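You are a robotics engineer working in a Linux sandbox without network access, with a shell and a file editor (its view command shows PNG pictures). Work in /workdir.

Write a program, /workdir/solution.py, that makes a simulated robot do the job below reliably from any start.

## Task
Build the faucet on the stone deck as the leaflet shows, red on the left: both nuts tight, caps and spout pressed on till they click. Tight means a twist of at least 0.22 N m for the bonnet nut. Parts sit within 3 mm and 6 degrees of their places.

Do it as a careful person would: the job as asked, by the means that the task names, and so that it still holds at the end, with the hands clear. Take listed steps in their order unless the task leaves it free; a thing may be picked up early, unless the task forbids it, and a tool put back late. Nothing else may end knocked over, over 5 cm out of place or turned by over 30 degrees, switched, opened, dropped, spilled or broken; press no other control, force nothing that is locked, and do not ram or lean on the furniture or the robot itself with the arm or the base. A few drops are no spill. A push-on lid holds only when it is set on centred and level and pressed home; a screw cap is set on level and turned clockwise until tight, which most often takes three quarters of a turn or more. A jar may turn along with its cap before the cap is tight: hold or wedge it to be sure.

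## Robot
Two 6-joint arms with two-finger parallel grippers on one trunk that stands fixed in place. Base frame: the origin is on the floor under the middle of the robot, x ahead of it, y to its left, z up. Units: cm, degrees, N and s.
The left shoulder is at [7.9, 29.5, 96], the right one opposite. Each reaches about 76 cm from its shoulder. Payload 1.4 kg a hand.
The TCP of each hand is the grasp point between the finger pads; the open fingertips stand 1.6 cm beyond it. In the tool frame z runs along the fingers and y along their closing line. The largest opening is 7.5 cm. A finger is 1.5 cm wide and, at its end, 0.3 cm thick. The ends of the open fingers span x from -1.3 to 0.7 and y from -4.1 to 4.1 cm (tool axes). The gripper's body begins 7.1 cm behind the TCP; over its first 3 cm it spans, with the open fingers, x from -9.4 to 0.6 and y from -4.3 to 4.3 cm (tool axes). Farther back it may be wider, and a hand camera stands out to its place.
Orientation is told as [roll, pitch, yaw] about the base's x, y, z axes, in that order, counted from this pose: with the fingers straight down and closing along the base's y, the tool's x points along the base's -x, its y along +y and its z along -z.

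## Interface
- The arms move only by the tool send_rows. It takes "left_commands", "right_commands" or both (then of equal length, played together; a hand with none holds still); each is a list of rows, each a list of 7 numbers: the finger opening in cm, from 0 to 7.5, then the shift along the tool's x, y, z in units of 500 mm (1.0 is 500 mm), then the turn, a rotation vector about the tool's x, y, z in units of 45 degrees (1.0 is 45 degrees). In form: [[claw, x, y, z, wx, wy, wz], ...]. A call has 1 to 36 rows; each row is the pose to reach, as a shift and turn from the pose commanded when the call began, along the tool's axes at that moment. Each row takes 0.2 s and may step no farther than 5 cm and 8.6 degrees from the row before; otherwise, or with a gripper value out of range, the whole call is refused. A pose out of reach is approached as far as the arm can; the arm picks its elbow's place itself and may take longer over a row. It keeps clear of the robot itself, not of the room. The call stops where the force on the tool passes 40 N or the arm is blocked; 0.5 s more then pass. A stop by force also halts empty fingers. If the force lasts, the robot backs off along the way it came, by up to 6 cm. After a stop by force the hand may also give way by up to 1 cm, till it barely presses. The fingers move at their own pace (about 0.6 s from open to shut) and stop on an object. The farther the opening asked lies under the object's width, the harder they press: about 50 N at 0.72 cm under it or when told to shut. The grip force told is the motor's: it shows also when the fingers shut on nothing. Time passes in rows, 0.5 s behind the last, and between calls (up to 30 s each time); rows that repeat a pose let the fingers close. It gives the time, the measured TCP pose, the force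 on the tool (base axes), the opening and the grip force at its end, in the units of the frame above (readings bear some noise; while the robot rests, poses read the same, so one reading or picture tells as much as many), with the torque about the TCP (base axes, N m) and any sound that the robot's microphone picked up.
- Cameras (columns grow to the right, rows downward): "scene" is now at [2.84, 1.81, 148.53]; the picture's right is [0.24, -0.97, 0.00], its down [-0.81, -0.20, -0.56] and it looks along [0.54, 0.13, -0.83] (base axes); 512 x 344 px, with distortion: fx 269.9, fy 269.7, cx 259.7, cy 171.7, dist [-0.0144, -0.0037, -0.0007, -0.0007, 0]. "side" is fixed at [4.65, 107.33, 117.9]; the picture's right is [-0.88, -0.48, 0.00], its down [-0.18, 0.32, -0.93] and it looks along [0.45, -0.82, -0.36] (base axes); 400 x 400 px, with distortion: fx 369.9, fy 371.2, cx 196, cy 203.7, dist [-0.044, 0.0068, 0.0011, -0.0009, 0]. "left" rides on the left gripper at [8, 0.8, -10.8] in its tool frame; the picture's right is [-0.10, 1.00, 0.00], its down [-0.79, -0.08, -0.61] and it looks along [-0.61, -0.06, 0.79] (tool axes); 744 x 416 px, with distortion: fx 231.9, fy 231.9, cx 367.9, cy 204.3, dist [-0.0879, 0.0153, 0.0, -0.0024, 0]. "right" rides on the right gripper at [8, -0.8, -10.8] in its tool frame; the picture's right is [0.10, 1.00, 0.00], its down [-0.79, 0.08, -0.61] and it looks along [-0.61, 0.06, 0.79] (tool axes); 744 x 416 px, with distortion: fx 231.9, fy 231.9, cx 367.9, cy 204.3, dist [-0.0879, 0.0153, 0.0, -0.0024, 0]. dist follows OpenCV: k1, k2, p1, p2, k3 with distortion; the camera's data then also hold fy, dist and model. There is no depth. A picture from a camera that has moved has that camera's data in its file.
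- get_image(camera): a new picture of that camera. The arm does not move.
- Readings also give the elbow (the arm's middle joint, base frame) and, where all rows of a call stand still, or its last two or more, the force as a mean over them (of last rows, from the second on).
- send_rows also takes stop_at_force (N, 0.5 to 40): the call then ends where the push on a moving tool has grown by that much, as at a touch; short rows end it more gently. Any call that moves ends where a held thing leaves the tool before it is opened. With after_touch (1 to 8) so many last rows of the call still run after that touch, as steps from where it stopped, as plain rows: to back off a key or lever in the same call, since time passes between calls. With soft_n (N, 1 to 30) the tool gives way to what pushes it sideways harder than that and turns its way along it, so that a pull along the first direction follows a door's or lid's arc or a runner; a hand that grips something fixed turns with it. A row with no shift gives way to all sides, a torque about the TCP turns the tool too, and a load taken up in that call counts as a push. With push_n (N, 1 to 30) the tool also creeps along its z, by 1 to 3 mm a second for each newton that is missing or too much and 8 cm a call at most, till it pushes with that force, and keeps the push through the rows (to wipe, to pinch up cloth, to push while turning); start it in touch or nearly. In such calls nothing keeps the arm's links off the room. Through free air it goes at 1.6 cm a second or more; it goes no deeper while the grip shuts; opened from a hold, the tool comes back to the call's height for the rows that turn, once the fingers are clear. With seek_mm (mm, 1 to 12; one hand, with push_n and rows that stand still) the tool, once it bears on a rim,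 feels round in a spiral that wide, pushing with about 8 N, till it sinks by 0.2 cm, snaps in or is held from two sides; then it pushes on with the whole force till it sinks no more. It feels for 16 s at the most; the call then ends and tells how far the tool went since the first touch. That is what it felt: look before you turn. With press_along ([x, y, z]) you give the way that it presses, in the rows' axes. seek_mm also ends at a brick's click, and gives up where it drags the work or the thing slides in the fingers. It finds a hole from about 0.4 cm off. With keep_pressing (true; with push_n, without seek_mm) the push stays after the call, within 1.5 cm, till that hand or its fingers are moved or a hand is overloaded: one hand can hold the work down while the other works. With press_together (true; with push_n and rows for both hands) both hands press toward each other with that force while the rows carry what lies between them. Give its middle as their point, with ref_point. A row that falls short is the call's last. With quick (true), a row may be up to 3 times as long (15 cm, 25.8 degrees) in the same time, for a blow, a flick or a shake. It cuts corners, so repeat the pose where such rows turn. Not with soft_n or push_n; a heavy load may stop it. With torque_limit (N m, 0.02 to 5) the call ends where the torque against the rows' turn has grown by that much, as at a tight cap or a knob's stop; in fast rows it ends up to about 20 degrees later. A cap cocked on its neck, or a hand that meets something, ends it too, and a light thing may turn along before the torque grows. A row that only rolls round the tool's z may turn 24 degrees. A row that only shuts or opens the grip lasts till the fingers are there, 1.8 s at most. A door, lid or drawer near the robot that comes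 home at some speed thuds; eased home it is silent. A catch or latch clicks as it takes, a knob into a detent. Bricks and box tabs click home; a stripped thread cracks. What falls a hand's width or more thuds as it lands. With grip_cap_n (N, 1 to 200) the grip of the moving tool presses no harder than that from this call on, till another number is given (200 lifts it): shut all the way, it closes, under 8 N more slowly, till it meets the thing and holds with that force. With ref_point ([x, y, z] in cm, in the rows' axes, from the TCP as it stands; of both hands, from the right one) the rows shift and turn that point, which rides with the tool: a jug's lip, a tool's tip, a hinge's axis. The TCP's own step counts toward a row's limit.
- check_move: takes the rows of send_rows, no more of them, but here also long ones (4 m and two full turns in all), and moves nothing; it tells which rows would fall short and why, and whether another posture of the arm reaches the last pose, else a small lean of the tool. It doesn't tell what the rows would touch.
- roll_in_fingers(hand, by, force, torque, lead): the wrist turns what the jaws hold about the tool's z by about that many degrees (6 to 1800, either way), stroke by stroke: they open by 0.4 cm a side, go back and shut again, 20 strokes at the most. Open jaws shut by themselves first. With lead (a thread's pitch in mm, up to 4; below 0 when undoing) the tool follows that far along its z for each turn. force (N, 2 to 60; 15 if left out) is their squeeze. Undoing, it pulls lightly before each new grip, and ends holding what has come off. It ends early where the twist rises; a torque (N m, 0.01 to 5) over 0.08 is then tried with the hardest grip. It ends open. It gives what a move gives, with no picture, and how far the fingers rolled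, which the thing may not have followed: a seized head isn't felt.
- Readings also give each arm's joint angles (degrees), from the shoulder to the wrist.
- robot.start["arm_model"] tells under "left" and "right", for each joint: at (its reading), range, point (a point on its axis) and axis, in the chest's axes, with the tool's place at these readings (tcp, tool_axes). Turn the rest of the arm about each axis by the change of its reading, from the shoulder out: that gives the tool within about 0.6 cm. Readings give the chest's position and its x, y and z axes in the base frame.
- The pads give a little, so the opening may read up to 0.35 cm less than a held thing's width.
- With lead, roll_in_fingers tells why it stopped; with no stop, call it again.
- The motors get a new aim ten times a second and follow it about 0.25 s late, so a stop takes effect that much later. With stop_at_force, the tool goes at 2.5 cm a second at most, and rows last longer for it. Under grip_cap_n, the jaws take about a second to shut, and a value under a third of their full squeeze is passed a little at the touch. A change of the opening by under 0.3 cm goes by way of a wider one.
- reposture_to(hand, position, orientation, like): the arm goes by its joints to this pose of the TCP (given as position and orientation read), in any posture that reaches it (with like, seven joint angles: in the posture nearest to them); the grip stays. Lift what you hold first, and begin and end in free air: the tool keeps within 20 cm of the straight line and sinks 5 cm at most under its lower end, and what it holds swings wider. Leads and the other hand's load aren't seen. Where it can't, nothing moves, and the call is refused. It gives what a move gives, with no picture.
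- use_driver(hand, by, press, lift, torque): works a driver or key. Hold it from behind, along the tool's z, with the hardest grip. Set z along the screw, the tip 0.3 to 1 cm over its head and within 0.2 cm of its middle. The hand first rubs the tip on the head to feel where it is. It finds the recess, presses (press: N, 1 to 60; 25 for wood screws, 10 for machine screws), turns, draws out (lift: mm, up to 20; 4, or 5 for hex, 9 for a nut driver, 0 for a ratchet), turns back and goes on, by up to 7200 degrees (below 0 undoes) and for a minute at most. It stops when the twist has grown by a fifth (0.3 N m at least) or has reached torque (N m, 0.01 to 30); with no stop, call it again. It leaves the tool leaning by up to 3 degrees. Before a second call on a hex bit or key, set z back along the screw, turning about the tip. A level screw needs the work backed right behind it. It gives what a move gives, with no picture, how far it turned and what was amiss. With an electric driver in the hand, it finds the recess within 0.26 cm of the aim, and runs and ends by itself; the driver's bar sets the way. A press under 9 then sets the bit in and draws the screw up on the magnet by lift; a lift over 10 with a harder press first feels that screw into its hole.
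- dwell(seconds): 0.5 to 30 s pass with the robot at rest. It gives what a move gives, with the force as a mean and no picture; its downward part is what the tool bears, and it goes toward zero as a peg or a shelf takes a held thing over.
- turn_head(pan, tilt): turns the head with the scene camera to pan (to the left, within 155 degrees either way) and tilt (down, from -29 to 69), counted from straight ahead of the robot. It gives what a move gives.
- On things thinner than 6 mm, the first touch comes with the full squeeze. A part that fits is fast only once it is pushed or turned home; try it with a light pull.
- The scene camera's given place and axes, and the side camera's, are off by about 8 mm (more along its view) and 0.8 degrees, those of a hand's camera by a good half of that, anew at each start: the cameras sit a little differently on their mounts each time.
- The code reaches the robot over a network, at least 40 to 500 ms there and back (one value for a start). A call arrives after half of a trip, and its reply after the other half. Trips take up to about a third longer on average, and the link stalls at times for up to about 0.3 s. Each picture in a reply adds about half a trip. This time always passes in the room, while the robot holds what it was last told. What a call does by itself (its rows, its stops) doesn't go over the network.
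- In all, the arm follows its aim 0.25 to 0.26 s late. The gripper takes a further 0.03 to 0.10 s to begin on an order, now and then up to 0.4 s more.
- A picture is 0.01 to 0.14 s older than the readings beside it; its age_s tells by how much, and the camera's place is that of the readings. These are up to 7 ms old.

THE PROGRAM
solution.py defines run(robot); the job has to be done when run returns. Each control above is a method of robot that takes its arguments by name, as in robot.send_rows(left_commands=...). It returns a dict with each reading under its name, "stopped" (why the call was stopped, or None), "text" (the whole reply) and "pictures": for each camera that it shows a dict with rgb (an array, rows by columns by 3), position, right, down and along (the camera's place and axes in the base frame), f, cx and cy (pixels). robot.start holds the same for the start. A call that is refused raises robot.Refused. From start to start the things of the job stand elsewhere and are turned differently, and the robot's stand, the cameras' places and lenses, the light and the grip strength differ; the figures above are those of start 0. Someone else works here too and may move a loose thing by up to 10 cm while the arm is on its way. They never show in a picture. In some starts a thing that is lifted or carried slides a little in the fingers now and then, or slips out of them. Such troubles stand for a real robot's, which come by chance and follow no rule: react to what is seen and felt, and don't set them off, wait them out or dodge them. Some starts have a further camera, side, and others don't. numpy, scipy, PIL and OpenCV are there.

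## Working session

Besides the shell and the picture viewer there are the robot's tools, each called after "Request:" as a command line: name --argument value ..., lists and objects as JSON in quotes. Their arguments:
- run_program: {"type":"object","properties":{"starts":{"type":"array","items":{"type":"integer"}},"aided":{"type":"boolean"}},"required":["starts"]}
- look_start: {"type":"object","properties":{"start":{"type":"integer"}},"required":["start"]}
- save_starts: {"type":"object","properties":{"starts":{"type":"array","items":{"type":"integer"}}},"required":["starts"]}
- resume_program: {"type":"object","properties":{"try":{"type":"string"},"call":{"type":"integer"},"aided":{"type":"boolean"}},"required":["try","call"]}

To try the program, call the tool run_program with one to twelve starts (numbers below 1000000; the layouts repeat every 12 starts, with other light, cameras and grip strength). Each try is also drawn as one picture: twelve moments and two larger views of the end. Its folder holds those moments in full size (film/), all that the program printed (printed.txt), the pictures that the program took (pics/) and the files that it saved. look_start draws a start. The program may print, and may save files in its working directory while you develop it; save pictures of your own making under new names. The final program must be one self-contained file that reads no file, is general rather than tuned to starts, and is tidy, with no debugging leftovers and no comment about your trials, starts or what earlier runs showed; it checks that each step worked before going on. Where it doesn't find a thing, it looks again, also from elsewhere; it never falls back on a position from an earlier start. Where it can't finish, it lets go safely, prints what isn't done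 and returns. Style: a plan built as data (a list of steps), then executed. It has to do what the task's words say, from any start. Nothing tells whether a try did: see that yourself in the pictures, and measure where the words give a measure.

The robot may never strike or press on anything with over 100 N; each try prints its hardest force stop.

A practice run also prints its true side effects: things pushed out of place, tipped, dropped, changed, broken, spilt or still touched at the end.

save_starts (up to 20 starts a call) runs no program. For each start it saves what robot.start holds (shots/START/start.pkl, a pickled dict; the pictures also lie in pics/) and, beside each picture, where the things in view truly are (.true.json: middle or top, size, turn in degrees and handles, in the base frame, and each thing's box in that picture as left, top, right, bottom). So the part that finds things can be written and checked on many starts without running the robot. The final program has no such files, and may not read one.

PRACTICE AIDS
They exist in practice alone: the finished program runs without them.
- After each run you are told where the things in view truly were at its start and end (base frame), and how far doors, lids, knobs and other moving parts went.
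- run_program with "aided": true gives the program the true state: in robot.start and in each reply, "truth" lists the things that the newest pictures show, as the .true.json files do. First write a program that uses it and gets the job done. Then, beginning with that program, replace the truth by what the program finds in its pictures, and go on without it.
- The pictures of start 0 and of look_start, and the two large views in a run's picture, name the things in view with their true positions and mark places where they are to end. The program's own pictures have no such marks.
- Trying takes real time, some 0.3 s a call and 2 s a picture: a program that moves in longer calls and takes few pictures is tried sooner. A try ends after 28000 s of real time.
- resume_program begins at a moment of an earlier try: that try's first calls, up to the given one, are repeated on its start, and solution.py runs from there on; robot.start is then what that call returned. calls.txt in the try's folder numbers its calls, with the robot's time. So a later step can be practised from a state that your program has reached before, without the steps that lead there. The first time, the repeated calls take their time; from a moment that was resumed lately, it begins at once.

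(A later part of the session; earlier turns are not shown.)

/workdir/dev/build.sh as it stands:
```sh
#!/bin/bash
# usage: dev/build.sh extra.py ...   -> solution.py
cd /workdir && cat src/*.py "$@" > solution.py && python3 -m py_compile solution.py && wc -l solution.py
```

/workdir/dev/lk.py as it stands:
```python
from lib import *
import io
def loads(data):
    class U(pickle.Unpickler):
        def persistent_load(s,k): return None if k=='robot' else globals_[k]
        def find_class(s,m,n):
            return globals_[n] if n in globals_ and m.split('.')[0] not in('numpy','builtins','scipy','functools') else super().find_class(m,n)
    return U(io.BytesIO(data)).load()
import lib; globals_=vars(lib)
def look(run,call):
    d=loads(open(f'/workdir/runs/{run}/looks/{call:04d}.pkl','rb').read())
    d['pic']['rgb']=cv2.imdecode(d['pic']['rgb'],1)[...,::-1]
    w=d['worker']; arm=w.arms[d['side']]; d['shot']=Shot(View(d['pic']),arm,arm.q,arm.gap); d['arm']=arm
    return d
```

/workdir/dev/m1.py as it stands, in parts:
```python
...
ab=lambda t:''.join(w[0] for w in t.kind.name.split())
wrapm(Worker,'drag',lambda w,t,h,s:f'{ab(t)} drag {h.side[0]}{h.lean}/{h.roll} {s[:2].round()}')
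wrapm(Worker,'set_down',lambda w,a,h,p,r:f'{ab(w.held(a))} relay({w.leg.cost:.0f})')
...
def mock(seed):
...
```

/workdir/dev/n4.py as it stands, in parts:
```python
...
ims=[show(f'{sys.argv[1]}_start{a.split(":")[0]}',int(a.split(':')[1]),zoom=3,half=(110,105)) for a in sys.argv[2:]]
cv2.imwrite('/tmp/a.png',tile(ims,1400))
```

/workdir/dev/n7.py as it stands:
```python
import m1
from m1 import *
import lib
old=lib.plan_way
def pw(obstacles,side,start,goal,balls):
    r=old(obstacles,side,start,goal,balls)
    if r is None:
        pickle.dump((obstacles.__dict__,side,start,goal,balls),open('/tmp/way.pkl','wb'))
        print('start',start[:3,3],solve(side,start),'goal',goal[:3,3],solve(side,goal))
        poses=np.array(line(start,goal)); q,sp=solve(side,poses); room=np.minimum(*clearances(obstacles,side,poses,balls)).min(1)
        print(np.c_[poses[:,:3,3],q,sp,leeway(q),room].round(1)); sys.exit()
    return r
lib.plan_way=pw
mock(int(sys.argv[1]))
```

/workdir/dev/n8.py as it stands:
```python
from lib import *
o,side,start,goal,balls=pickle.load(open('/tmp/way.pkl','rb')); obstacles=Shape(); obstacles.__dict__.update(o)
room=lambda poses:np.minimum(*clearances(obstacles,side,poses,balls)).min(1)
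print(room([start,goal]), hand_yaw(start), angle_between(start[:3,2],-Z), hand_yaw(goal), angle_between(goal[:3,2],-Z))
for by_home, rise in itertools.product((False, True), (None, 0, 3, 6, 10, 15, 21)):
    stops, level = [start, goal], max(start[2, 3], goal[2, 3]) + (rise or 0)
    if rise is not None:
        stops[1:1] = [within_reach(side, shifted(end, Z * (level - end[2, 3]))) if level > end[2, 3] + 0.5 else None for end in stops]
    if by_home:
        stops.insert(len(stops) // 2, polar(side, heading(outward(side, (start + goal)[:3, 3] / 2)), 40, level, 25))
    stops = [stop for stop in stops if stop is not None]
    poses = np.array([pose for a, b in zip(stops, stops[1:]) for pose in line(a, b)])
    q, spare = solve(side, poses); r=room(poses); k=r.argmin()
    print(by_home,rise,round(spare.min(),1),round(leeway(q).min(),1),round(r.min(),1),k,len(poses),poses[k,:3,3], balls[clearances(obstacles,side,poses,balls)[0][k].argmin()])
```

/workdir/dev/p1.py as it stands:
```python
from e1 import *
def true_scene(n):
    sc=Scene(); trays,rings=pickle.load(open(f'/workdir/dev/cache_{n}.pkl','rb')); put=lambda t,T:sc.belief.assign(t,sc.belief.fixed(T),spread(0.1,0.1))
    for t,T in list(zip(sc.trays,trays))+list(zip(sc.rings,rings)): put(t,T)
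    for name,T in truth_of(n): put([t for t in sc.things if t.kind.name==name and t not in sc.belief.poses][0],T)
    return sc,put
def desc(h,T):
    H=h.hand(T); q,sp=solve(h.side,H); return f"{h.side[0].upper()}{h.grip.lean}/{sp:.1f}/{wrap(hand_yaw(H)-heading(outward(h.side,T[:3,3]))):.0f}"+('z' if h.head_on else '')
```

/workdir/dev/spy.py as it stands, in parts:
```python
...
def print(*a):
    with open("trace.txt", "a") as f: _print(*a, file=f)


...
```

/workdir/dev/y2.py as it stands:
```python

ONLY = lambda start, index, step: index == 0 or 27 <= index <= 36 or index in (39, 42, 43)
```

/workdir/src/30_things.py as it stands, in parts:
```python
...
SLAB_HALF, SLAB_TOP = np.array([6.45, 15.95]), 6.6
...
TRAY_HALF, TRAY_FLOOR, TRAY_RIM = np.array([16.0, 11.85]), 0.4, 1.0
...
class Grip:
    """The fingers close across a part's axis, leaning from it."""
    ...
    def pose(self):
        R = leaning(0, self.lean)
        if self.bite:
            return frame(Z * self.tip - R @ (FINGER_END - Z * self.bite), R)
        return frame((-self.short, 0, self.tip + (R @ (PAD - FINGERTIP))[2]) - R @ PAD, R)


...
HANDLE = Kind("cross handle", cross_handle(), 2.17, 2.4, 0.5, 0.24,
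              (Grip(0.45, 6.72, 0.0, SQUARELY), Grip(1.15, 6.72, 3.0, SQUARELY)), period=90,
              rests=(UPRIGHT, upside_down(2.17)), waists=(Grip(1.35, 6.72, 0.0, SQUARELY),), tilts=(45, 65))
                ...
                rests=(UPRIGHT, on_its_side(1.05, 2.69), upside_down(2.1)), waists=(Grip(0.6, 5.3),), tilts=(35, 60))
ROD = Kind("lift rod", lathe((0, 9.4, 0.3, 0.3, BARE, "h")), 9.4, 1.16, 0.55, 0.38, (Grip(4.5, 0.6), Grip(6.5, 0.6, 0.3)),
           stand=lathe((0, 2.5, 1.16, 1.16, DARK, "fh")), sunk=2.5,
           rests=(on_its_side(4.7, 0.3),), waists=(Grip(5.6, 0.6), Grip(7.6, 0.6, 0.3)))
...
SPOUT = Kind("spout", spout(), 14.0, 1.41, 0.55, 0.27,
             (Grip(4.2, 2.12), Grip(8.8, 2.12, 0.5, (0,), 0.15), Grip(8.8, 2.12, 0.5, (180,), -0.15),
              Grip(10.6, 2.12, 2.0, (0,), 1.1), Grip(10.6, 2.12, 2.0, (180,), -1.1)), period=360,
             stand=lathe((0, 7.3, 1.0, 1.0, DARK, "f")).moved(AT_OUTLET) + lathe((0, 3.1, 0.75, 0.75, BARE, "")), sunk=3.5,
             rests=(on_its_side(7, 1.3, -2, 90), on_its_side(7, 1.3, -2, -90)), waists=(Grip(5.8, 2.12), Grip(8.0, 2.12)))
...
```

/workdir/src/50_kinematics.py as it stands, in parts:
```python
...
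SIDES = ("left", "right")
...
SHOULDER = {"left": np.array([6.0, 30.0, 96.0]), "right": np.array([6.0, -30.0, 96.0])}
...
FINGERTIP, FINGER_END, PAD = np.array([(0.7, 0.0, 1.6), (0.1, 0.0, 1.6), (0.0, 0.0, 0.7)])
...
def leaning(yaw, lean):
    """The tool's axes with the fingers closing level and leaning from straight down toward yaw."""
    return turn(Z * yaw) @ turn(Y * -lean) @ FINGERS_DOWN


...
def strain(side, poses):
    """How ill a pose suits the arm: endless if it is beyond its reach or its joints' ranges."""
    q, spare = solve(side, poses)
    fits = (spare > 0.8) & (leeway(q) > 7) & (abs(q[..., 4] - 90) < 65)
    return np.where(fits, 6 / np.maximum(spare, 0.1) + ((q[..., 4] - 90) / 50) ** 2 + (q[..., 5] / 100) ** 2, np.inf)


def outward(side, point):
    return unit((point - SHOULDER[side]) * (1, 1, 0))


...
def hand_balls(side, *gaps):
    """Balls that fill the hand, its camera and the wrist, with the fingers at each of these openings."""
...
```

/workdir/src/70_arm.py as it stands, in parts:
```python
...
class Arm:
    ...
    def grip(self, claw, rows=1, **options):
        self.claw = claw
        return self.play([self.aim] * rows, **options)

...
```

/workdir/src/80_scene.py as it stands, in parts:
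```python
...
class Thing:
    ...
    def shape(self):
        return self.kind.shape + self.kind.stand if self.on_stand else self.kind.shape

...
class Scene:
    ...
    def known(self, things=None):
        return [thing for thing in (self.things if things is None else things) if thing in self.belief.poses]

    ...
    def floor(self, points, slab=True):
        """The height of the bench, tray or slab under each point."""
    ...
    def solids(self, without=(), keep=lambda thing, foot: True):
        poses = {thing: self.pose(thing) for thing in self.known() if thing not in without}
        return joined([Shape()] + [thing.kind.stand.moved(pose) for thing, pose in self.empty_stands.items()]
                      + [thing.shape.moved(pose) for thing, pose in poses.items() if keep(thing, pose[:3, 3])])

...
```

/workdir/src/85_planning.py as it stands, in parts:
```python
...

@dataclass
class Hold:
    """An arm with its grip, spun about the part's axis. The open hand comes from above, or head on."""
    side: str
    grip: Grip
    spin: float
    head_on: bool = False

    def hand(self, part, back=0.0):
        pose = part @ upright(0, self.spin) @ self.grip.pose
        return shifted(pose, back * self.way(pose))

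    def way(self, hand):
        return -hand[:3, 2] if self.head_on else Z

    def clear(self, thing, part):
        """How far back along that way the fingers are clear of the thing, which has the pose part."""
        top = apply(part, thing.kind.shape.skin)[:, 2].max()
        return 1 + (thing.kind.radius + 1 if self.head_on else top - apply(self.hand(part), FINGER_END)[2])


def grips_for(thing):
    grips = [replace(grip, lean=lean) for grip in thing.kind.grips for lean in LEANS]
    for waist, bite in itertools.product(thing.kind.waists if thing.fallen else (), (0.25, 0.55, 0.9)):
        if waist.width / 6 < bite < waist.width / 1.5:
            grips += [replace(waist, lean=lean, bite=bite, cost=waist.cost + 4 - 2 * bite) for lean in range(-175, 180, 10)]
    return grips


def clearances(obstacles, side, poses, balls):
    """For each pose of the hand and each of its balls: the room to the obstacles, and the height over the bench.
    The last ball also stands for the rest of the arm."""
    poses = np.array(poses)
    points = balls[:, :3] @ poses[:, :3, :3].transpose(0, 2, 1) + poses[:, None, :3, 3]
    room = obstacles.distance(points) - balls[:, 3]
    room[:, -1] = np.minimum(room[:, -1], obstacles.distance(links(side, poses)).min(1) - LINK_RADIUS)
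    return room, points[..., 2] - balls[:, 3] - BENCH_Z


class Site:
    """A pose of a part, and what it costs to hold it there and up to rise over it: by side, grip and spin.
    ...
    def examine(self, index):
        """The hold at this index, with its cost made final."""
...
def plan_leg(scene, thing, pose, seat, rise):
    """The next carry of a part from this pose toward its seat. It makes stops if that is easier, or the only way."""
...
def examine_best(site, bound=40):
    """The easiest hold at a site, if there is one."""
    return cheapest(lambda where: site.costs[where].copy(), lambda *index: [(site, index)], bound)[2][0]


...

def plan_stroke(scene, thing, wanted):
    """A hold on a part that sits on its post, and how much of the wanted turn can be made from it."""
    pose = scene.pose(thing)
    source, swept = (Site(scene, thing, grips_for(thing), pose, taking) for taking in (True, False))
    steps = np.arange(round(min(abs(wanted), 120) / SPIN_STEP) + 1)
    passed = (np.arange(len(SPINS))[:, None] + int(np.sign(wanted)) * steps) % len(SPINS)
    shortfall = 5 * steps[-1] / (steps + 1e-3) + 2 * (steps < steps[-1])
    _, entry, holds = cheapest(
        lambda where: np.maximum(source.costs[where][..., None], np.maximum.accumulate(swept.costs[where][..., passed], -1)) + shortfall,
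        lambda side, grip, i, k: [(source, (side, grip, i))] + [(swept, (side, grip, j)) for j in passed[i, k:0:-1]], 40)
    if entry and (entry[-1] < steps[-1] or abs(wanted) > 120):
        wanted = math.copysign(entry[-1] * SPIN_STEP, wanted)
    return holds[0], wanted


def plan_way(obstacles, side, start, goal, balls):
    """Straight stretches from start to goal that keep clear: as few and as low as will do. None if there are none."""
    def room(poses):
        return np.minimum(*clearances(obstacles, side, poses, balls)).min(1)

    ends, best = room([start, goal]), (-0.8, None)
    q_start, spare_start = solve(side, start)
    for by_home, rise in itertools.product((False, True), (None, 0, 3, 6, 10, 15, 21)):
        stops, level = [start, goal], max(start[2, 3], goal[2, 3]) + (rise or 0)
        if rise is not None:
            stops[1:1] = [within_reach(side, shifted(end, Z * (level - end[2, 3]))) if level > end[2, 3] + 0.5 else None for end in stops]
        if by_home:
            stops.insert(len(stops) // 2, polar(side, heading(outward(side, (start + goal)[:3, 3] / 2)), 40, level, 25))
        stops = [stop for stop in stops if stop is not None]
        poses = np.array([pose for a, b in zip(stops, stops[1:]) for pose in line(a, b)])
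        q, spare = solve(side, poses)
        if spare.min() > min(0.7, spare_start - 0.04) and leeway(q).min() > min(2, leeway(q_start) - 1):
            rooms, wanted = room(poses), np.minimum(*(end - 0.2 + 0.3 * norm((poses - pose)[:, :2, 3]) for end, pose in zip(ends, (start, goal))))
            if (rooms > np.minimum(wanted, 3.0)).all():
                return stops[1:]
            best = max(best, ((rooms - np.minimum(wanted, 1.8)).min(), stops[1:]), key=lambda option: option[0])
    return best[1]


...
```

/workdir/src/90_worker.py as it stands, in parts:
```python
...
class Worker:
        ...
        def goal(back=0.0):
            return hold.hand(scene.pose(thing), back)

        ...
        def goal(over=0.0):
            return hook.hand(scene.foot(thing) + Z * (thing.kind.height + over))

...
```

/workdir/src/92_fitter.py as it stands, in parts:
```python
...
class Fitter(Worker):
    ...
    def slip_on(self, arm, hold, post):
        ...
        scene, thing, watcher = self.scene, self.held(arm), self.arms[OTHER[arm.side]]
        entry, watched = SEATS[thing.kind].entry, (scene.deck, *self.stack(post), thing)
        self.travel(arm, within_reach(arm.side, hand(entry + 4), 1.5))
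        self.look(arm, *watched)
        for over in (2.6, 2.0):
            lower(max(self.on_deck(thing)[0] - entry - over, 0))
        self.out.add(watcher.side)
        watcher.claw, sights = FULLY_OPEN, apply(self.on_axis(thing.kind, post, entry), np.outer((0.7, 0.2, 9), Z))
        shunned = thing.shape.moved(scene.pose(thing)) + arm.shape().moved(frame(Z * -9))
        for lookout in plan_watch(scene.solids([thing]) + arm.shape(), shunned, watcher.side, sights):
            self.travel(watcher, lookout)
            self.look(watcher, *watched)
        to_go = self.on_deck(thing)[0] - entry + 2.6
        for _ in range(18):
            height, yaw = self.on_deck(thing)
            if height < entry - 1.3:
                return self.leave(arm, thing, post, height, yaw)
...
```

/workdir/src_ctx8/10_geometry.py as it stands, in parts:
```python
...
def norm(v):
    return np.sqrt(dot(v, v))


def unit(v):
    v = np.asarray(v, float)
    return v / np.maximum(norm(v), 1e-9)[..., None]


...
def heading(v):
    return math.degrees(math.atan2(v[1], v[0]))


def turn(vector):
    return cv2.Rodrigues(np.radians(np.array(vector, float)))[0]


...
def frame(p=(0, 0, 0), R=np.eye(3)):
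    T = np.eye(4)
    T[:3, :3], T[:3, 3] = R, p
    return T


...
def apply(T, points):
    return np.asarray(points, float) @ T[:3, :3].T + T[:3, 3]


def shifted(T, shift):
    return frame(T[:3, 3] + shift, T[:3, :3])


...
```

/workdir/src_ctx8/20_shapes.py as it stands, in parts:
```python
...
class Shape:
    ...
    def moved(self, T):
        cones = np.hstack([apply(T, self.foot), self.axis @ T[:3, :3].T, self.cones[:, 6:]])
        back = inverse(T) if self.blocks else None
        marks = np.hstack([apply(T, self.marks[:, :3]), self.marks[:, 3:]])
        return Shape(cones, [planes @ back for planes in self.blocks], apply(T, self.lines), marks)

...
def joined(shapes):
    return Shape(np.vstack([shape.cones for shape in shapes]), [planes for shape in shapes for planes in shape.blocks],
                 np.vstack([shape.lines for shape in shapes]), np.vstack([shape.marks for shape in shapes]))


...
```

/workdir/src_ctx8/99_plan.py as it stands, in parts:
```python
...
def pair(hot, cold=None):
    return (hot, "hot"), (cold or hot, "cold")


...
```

```bash
cd /workdir; pgrep -af m1.py; cut -c1-250 /tmp/m_a.txt | uniq
```

```text
13 1 calls 562 pics 135 t 1236 cpu 25 minspare 1.19 tb drag r61/90 [-2. -5.]; wrc relay(8); spout 10.6 R78/6.4/-8; watch l 26@-14/7 26@-73/17
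fit low base shank: the low base is out of reach
FAILED fit
23 11 calls 411 pics 86 t 952 cpu 201 minspare 1.79 tb drag l45/-90 [-1. 14.]
fit spout shank: the left hand has no clear way
FAILED fit
20 8 calls 518 pics 122 t 1151 cpu 26 minspare 1.60 spout 10.6 R71/5.6/-46; watch l 36@12/6 24@-77/19; spout 10.6 R71/5.6/-46; watch l 36@12/6 24@-77/19; spout 10.6 R71/5.6/-46; watch l 36@12/6 24@-77/19; spout 10.6 R71/5.6/-46; watch l 36@12/6 24@-7
25 1 calls 567 pics 135 t 1261 cpu 29 minspare 1.73 tb drag r61/90 [-2. -4.]; wrc relay(8); spout 10.6 R78/6.9/-11; watch l 28@-14/24 26@-74/17
35 11 calls 554 pics 133 t 1232 cpu 61 minspare 1.57 tb drag l45/-50 [-3.  1.]; lb drag l61/-90 [ -3. -10.]; spout 10.6 R71/7.3/-8; watch l 27@-17/8 23@-78/19
12 0 calls 516 pics 126 t 1117 cpu 14 minspare 2.02 spout 10.6 L78/26.7/0; watch r 44@14/5 30@79/7
16 4 calls 516 pics 126 t 1138 cpu 17 minspare 1.37 spout 10.6 R78/2.9/-41; watch l 33@-16/23 24@-79/27
fit lift rod guide: the lift rod is out of reach
FAILED fit
21 9 calls 418 pics 91 t 964 cpu 19 minspare 0.93 
```

```bash
cd /workdir/dev; cat p1.py | head -30; cat > n9.py <<'E'
from p1 import *
def topview(n,S=7):
    sc,put=true_scene(n); im=np.full((int(75*S),int(150*S),3),255,np.uint8)
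    P=lambda p:(int((88-p[1])*S),int((92-p[0])*S))
    for side in SIDES:
        for r in (60,70): cv2.circle(im,P(SHOULDER[side]),r*S,(200,200,200),1)
    for t in sc.known():
        T=sc.pose(t)
        if t.kind.large:
            h=SLAB_HALF if t is sc.deck else TRAY_HALF
            cv2.polylines(im,[np.array([P(apply(T,(*(h*s),0))) for s in ((1,1),(1,-1),(-1,-1),(-1,1))])],True,(255,0,0),1)
        else:
            cv2.circle(im,P(T[:3,3]),int((3.36 if t.kind is HANDLE else t.kind.radius)*S),(0,0,0),1); cv2.putText(im,''.join(w[0] for w in t.kind.name.split()),P(T[:3,3]),0,0.4,(0,0,200),1)
    cv2.putText(im,str(n),(5,20),0,0.7,(0,0,0),2)
    return im
cv2.imwrite('/tmp/a.png',np.vstack([topview(int(a)) for a in sys.argv[1:]]))
E
python3 n9.py 11 9 1
```

```text
from e1 import *
def true_scene(n):
    sc=Scene(); trays,rings=pickle.load(open(f'/workdir/dev/cache_{n}.pkl','rb')); put=lambda t,T:sc.belief.assign(t,sc.belief.fixed(T),spread(0.1,0.1))
    for t,T in list(zip(sc.trays,trays))+list(zip(sc.rings,rings)): put(t,T)
    for name,T in truth_of(n): put([t for t in sc.things if t.kind.name==name and t not in sc.belief.poses][0],T)
    return sc,put
def desc(h,T):
    H=h.hand(T); q,sp=solve(h.side,H); return f"{h.side[0].upper()}{h.grip.lean}/{sp:.1f}/{wrap(hand_yaw(H)-heading(outward(h.side,T[:3,3]))):.0f}"+('z' if h.head_on else '')
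```

View /tmp/a.png

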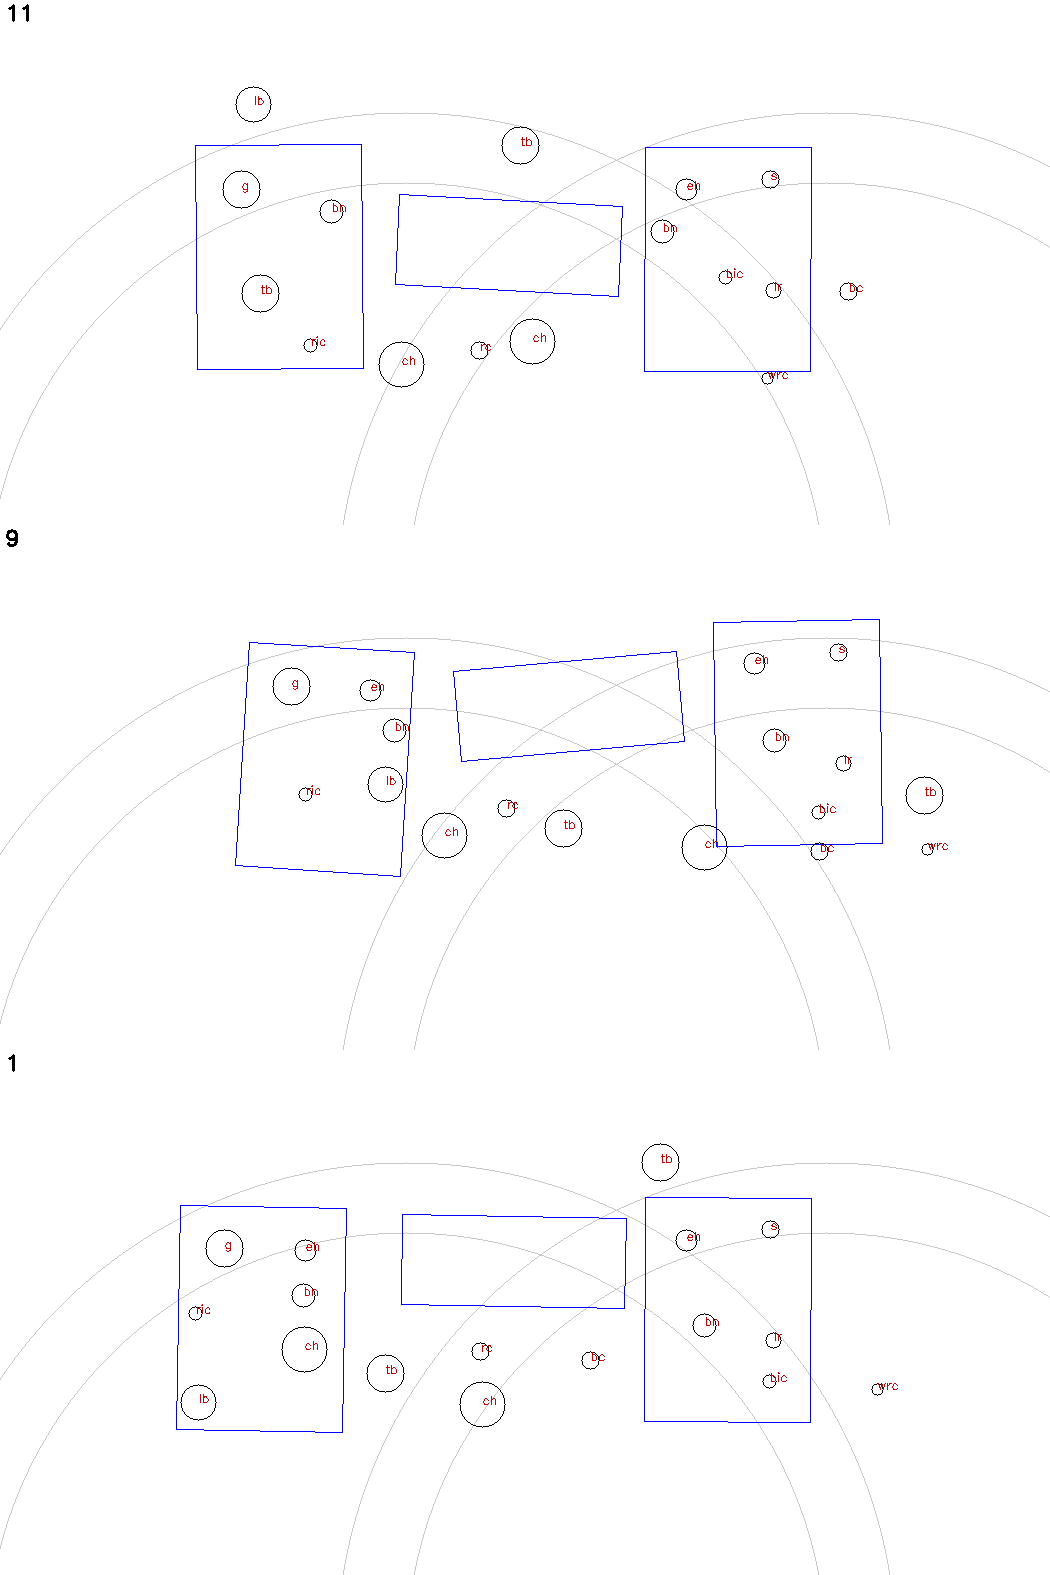

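```bash
cd /workdir/dev; cat > n10.py <<'E'
from lk import *
for run in sorted(glob.glob('/workdir/runs/02[012]_*')+glob.glob('/workdir/runs/019_*')):
    out={'left':[],'right':[]}
    for f in sorted(glob.glob(run+'/looks/*.pkl'))[::3]:
        try: d=loads(open(f,'rb').read())
        except Exception as e: break
        if not d['things']: continue
        th=d['things'][-1]; sc=d['worker'].scene
        if not sc.known([th]) or isinstance(th.holder,Arm) or th.kind is SPOUT or th.kind.large: continue
        c=apply(sc.pose(th),Z*th.kind.height/2); ts=[np.array(t['centre']) for t in d['truth'] or [] if norm(np.array(t['centre'])-c)<4 and t['name'].split()[-1]==th.kind.name.split()[-1]]
        if ts:
            s=d['side']; r=norm((ts[0]-SHOULDER[s])[:2])
            if r>50: out[s].append(norm((c-SHOULDER[s])[:2])-r)
    print(run[-12:],{k:(np.round(np.mean(v),1),np.round(np.std(v),1),len(v)) for k,v in out.items() if v})
E
python3 n10.py 2>&1 | sed 's/np.float64//g'
```

```text
s/019_start1 {}
/019_start11 {}
/019_start12 {}
/019_start14 {}
/019_start17 {}
s/019_start3 {}
s/019_start4 {}
s/019_start7 {}
s/019_start8 {}
/020_start12 {'left': ((-0.6), (0.1), 2)}
s/021_start1 {'left': ((-1.3), (0.2), 14)}
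/021_start11 {'left': ((-1.3), (0.2), 18), 'right': ((0.0), (0.0), 1)}
/021_start14 {'left': ((-0.7), (0.2), 10)}
/021_start17 {'left': ((1.0), (0.2), 8)}
/021_start24 {'left': ((-0.5), (0.2), 16)}
s/021_start3 {'left': ((-0.7), (0.4), 12)}
s/021_start4 {'left': ((-0.7), (0.2), 10)}
s/021_start7 {'left': ((-0.3), (0.2), 8), 'right': ((-0.9), (0.0), 1)}
s/021_start8 {'left': ((-0.8), (0.2), 5), 'right': ((-0.9), (0.0), 3)}
/022_start11 {'left': ((-1.5), (0.4), 6)}
s/022_start3 {'left': ((-0.6), (0.4), 3)}
s/022_start4 {'left': ((-0.5), (0.3), 3)}
```

```bash
cd /workdir/dev; cat > n11.py <<'E'
import m1
from m1 import *
import lib
old=lib.plan_leg
def pl(scene,thing,pose,seat,rise):
    r=old(scene,thing,pose,seat,rise)
    if thing.kind is ROD:
        print('leg',r and r.cost,pose[:3,3],seat[:3,3],rise)
        g=grips_for(thing)
        for nm,s in (('start',Site(scene,thing,g,pose,True,4)),('target',Site(scene,thing,g,seat,False,rise))):
            before=s.costs.copy(); out={}
            for i in np.argwhere(np.isfinite(s.costs)):
                i=tuple(i); h=s.examine(i); k=(h.side[0],h.grip.tip,h.grip.lean); o=out.get(k,(99,99)); out[k]=(min(o[0],round(before[i],1)),min(o[1],round(s.costs[i],1)))
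            print(nm,' '.join(f'{k[0]}{k[1]}/{k[2]}:{v[0]}>{v[1]}' for k,v in out.items()))
        sys.exit()
    return r
lib.plan_leg=pl
mock(int(sys.argv[1]))
E
python3 n11.py 21; python3 n11.py 9
```

```text
leg None [ 59.24 -29.88  74.34] [69.88  9.8  80.54] 4.1
start r4.5/22:1.7>1.8 r4.5/30:1.0>1.3 r4.5/36:0.9>1.1 r4.5/41:0.9>1.0 r4.5/45:0.9>1.1 r4.5/49:1.0>1.2 r4.5/52:1.0>1.2 r4.5/56:1.1>1.3 r4.5/60:1.2>1.3 r4.5/65:1.3>1.6 r4.5/71:1.5>99 r6.5/22:2.2>2.2 r6.5/30:1.4>1.4 r6.5/36:1.3>1.3 r6.5/41:1.2>1.2 r6.5/45:1.2>1.2 r6.5/49:1.3>1.3 r6.5/52:1.3>1.3 r6.5/56:1.4>1.4 r6.5/60:1.5>1.5 r6.5/65:1.6>1.6 r6.5/71:1.8>1.8 r6.5/78:2.0>99
target l4.5/52:4.2>4.2 l4.5/56:2.6>2.6 l4.5/60:2.2>2.3 l4.5/65:2.0>2.5 l4.5/71:2.0>3.1 l4.5/78:2.1>4.8 l6.5/52:5.9>5.9 l6.5/56:3.0>3.0 l6.5/60:2.3>2.3 l6.5/65:2.0>2.0 l6.5/71:2.0>2.0 l6.5/78:2.1>2.3 r4.5/78:5.6>99 r6.5/78:6.1>7.2
leg 11.077626485631683 [ 58.   -32.5   74.35] [69.89  7.03 80.6 ] 4.1
start r4.5/22:1.3>1.4 r4.5/30:0.9>1.1 r4.5/36:0.9>1.1 r4.5/41:0.9>1.0 r4.5/45:0.9>1.1 r4.5/49:1.0>1.2 r4.5/52:1.0>1.2 r4.5/56:1.1>1.2 r4.5/60:1.2>1.2 r4.5/65:1.3>1.6 r4.5/71:1.5>99 r6.5/22:1.8>1.8 r6.5/30:1.3>1.3 r6.5/36:1.2>1.2 r6.5/41:1.2>1.2 r6.5/45:1.2>1.2 r6.5/49:1.3>1.3 r6.5/52:1.3>1.3 r6.5/56:1.4>1.4 r6.5/60:1.5>1.5 r6.5/65:1.6>1.6 r6.5/71:1.8>1.8 r6.5/78:2.0>99
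target l4.5/52:8.1>99 l4.5/56:3.3>3.3 l4.5/60:2.5>2.6 l4.5/65:2.1>2.7 l4.5/71:2.1>3.4 l4.5/78:2.2>4.9 l6.5/56:4.1>4.1 l6.5/60:2.7>2.7 l6.5/65:2.2>2.2 l6.5/71:2.1>2.1 l6.5/78:2.2>2.4 r4.5/71:5.8>7.9 r4.5/78:3.5>10.3 r6.5/71:7.1>7.1 r6.5/78:3.7>4.1
```

```bash
cd /workdir && python3 - <<'E'
def sub(f,a,b,n=1):
    s=open(f).read(); assert s.count(a)>=1,(f,a); open(f,'w').write(s.replace(a,b) if n==0 else s.replace(a,b,n))
sub('src/30_things.py','0.55, 0.38, (Grip(4.5, 0.6), Grip(6.5, 0.6, 0.3)),\n           stand','0.55, 0.38,\n           (Grip(4.5, 0.6), Grip(6.5, 0.6, 0.3), Grip(7.8, 0.6, 2.0)), stand')
P='src/85_planning.py'
s=open(P).read(); a=s.index('@dataclass\nclass Hook'); b=s.index('def plan_stroke')
s=s[:a]+'''@dataclass
class Hook:
    """Shut fingertips, turned on edge, that reach into the top of a part and so far past its axis."""
    side: str
    lean: float
    roll: float
    aside: float
    past: float

    def hand(self, top):
        out = outward(self.side, top)
        R = leaning(heading(out) + self.aside, self.lean) @ turn(Z * self.roll)
        return frame(top + self.past * out - R @ FINGER_END, R)


def plan_drag(scene, thing, seat, rise):
    """A hook, and the easiest slide with it that takes a part to where it can be gripped."""
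    def path(slide):
        return np.linspace(0 * Z, slide, math.ceil(norm(slide)) + 1)

    def cost_of(hook, slide):
        start = hook.hand(top)
        poses = np.array([shifted(start, step) for step in (Z * 2, *path(slide)[::2], slide)])
        cost = strain(hook.side, poses).max() + max(hook.lean - 60, 0) / 8 + (90 - abs(hook.roll)) / 30 - 5 * hook.past
        room = np.minimum(*clearances(others, hook.side, poses, hand_balls(hook.side, 0.0))).min() if cost < np.inf else 0
        return cost + 2 * max(1.5 - room, 0) ** 2 if room > 0.1 else np.inf

    def options():
        for end_cost, site, slide in sorted(ends, key=lambda end: end[0]):
            if examine_best(site, 20):
                cost, hook = min(((cost_of(hook, slide), hook) for hook in hooks), key=lambda pair: pair[0])
                if cost < np.inf and plan_leg(scene, thing, site.pose, seat, rise):
                    yield site.costs.min() + norm(slide) / 10 + cost, hook, slide + unit(slide)

    foot, grips = scene.foot(thing), grips_for(thing)
    others = scene.solids([thing], lambda other, place: norm(place - foot) < 45)
    top, least_room = foot + Z * thing.kind.height, min(thing.kind.radius + 0.2, scene.room(foot, others) - 0.1)
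    choices = itertools.product(SIDES, (45, 55, 61, 65, 69, 74), (90, -90, 50, -50), range(-21, 22, 7), (0.4, 0.0))
    hooks = sorted(itertools.starmap(Hook, choices), key=lambda hook: cost_of(hook, 0 * Z))[:60]
    hooks, ends = [hook for hook in hooks if cost_of(hook, 0 * Z) < np.inf], []
    for x, y in itertools.product((*np.arange(-0.5, -3, -0.5), *range(-3, -16, -2)), range(-24, 25, 2)) if hooks else ():
        slide = np.array([x, y, 0.0])
        if norm(slide) > 2 and not np.ptp(scene.floor(foot + path(slide))) and scene.room(foot + path(slide), others).min() > least_room:
            site = Site(scene, thing, grips, frame(foot + slide), True)
            ends.append((site.costs.min() + norm(slide) / 10, site, slide))
    return min(itertools.islice(options(), 8), key=lambda option: option[0], default=(None, None, None))[1:]


'''+s[b:]
open(P,'w').write(s)
sub('dev/m1.py',"{h.lean}/{h.roll}","{h.lean}/{h.roll}/{h.past}")
E
cd dev; (python3 m1.py 23 35 47 59 11 > /tmp/m_a.txt 2>&1 &) ; python3 m1.py 21 33 45 20 13 25 37 49 > /tmp/m_b.txt 2>&1; cut -c1-230 /tmp/m_a.txt /tmp/m_b.txt | uniq
```

```text
23 11 calls 581 pics 138 t 1315 cpu 132 minspare 0.95 tb drag l45/-90/0.4 [-1. 17.]; lb drag l65/-90/0.0 [ -3. -13.]; lb drag l55/-90/0.4 [-1. -9.]; lb drag l55/-90/0.4 [-1.  3.]; wrc relay(10); spout 10.6 R78/3.9/-45; watch l 37@
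35 11 calls 557 pics 133 t 1239 cpu 68 minspare 2.03 tb drag l45/50/0.4 [-4.  5.]; lb drag l61/-90/0.4 [ -3. -11.]; spout 10.6 R71/7.3/-8; watch l 27@-17/8 23@-78/19
21 9 calls 539 pics 130 t 1232 cpu 21 minspare 0.93 wrc relay(11); spout 10.6 R78/3.6/-28; watch l 34@-16/6 28@-68/16
33 9 calls 540 pics 130 t 1222 cpu 17 minspare 1.15 wrc relay(11); spout 10.6 R78/5.5/-26; watch l 33@-19/20 29@-69/15
45 9 calls 540 pics 130 t 1259 cpu 19 minspare 1.39 wrc relay(11); spout 10.6 R78/5.4/-26; watch l 35@-18/6 28@-70/15
20 8 calls 520 pics 126 t 1152 cpu 22 minspare 1.60 spout 10.6 R71/5.6/-46; watch l 33@-20/12 24@-77/19
13 1 calls 562 pics 135 t 1234 cpu 31 minspare 1.31 tb drag r61/90/0.4 [-2. -5.]; wrc relay(8); spout 10.6 R78/6.4/-8; watch l 26@-14/7 26@-73/17
25 1 calls 567 pics 135 t 1263 cpu 41 minspare 2.00 tb drag r61/90/0.4 [-2. -5.]; wrc relay(8); spout 10.6 R78/6.9/-11; watch l 28@-14/24 26@-74/17
press_home spout shank: the left hand has no clear way
FAILED press_home
37 1 calls 542 pics 130 t 1179 cpu 42 minspare 1.43 tb drag r65/90/0.4 [-3. -5.]; wrc relay(8); spout 10.6 R78/5.8/-4; watch l 25@-74/18 25@-12/8
press_home spout shank: the left hand has no clear way
FAILED press_home
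49 1 calls 543 pics 130 t 1190 cpu 52 minspare 1.67 tb drag r61/90/0.4 [-2. -5.]; wrc relay(8); spout 10.6 R78/6.4/-5; watch l 26@-13/8 25@-74/17
```

```bash
cd /workdir/dev; python3 n7.py 49 | head -1; python3 n8.py; cut -c1-230 /tmp/m_a.txt | uniq | tail -3
```

```text
start [58.78 18.05 91.44] (array([ -1.13,  35.99, 105.44, -29.69,  34.15, -18.26]), np.float64(15.651638190485627)) goal [ 60.83  13.92 102.15] (array([ 19.01,  32.4 ,  66.31,  30.24, 101.66,   9.28]), np.float64(5.332774013907958))
[2.54 4.56] -56.657214050239126 77.99999999999997 -4.157214050239131 51.99999999999999
False None 5.3 40.9 -0.9 3 8 [59.81 15.99 96.8 ] [ 0.36 -2.25 -0.68  0.3 ]
False 0 5.3 32.1 0.6 2 13 [58.78 18.05 97.87] [ 0.3  -2.06  1.5   0.1 ]
False 3 3.7 32.1 0.5 1 16 [58.78 18.05 96.01] [-0.15 -2.06  1.5   0.1 ]
False 6 2.1 32.1 0.4 1 18 [58.78 18.05 96.22] [-0.15 -2.06  1.5   0.1 ]
False 10 2.2 32.1 0.5 1 22 [58.78 18.05 96.04] [-0.15 -2.06  1.5   0.1 ]
False 15 2.0 26.4 0.5 1 27 [58.78 18.05 96.12] [-0.15 -2.06  1.5   0.1 ]
False 21 2.1 12.4 0.5 1 33 [58.24 18.17 96.32] [-0.15 -2.06  1.5   0.1 ]
True None 5.3 26.9 0.6 2 16 [54.09 18.67 95.01] [-0.15 -2.06  1.5   0.1 ]
True 0 5.3 26.9 0.6 2 21 [58.78 18.05 97.87] [ 0.3  -2.06  1.5   0.1 ]
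True 3 3.7 19.3 0.5 1 24 [58.78 18.05 96.01] [-0.15 -2.06  1.5   0.1 ]
True 6 2.1 10.8 0.4 1 26 [58.78 18.05 96.22] [-0.15 -2.06  1.5   0.1 ]
True 10 0.7 -5.1 0.5 1 29 [58.78 18.05 96.04] [-0.15 -2.06  1.5   0.1 ]
True 15 -3.3 -17.8 0.5 1 32 [58.78 18.05 96.12] [-0.15 -2.06  1.5   0.1 ]
True 21 -8.3 -21.2 0.5 1 38 [58.24 18.17 96.32] [-0.15 -2.06  1.5   0.1 ]
23 11 calls 581 pics 138 t 1315 cpu 132 minspare 0.95 tb drag l45/-90/0.4 [-1. 17.]; lb drag l65/-90/0.0 [ -3. -13.]; lb drag l55/-90/0.4 [-1. -9.]; lb drag l55/-90/0.4 [-1.  3.]; wrc relay(10); spout 10.6 R78/3.9/-45; watch l 37@
35 11 calls 557 pics 133 t 1239 cpu 68 minspare 2.03 tb drag l45/50/0.4 [-4.  5.]; lb drag l61/-90/0.4 [ -3. -11.]; spout 10.6 R71/7.3/-8; watch l 27@-17/8 23@-78/19
```

```bash
cd /workdir && python3 - <<'E'
def sub(f,a,b,n=1):
    s=open(f).read(); assert s.count(a)>=1,(f,a); open(f,'w').write(s.replace(a,b) if n==0 else s.replace(a,b,n))
P='src/85_planning.py'
sub(P,'''    for by_home, rise in itertools.product((False, True), (None, 0, 3, 6, 10, 15, 21)):
        stops, level = [start, goal], max(start[2, 3], goal[2, 3]) + (rise or 0)
''','''    for back, by_home, rise in itertools.product((0, 6), (False, True), (None, 0, 3, 6, 10, 15, 21)):
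        stops, level = [start @ frame(Z * -back), goal], max(start[2, 3], goal[2, 3]) + (rise or 0)
''')
sub(P,"stops = [stop for stop in stops if stop is not None]","stops = [start] * bool(back) + [stop for stop in stops if stop is not None]")
sub('src/92_fitter.py',"shunned = thing.shape.moved(scene.pose(thing)) + arm.shape().moved(frame(Z * -9))",
 "shunned = joined([(thing.shape.moved(scene.pose(thing)) + arm.shape()).moved(frame(Z * -drop)) for drop in (0, 5, 10)])")
E
cd dev; python3 m1.py 49 37 17 16 > /tmp/m_b.txt 2>&1; cut -c1-230 /tmp/m_a.txt /tmp/m_b.txt | uniq
```

```text
23 11 calls 581 pics 138 t 1315 cpu 132 minspare 0.95 tb drag l45/-90/0.4 [-1. 17.]; lb drag l65/-90/0.0 [ -3. -13.]; lb drag l55/-90/0.4 [-1. -9.]; lb drag l55/-90/0.4 [-1.  3.]; wrc relay(10); spout 10.6 R78/3.9/-45; watch l 37@
35 11 calls 557 pics 133 t 1239 cpu 68 minspare 2.03 tb drag l45/50/0.4 [-4.  5.]; lb drag l61/-90/0.4 [ -3. -11.]; spout 10.6 R71/7.3/-8; watch l 27@-17/8 23@-78/19
fit tall base cold: the left hand has no clear way
47 11 calls 544 pics 130 t 1228 cpu 105 minspare 0.98 tb drag l45/-90/0.4 [-3. 15.]; lb drag l65/-90/0.0 [ -3. -15.]; spout 10.6 R78/3.9/-46; watch l 31@-40/7 24@-78/19
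59 11 calls 558 pics 133 t 1247 cpu 98 minspare 1.42 tb drag l45/50/0.4 [-3.  7.]; lb drag l61/-90/0.4 [ -3. -11.]; spout 10.6 R71/7.4/-10; watch l 27@-17/8 23@-78/19
49 1 calls 563 pics 135 t 1232 cpu 43 minspare 1.67 tb drag r61/90/0.4 [-2. -5.]; wrc relay(8); spout 10.6 R78/6.4/-5; watch l 26@-13/8 25@-74/17
37 1 calls 562 pics 135 t 1221 cpu 38 minspare 1.43 tb drag r65/90/0.4 [-3. -5.]; wrc relay(8); spout 10.6 R78/5.8/-4; watch l 25@-74/18 25@-12/8
17 5 calls 551 pics 135 t 1200 cpu 29 minspare 1.61 spout 10.6 R78/5.2/-7; watch l 23@-8/19 21@-69/10
16 4 calls 516 pics 126 t 1138 cpu 18 minspare 1.37 spout 10.6 R78/2.9/-41; watch l 33@-16/23 24@-79/27
```

```bash
cd /workdir && echo 'ONLY = lambda start, index, step: index in (0, 25, 27, 33, 34, 35, 36, 39, 43)' > dev/y2.py && dev/build.sh dev/spy.py dev/y2.py; pkill -f m1.py
```

```text
2477 solution.py
```

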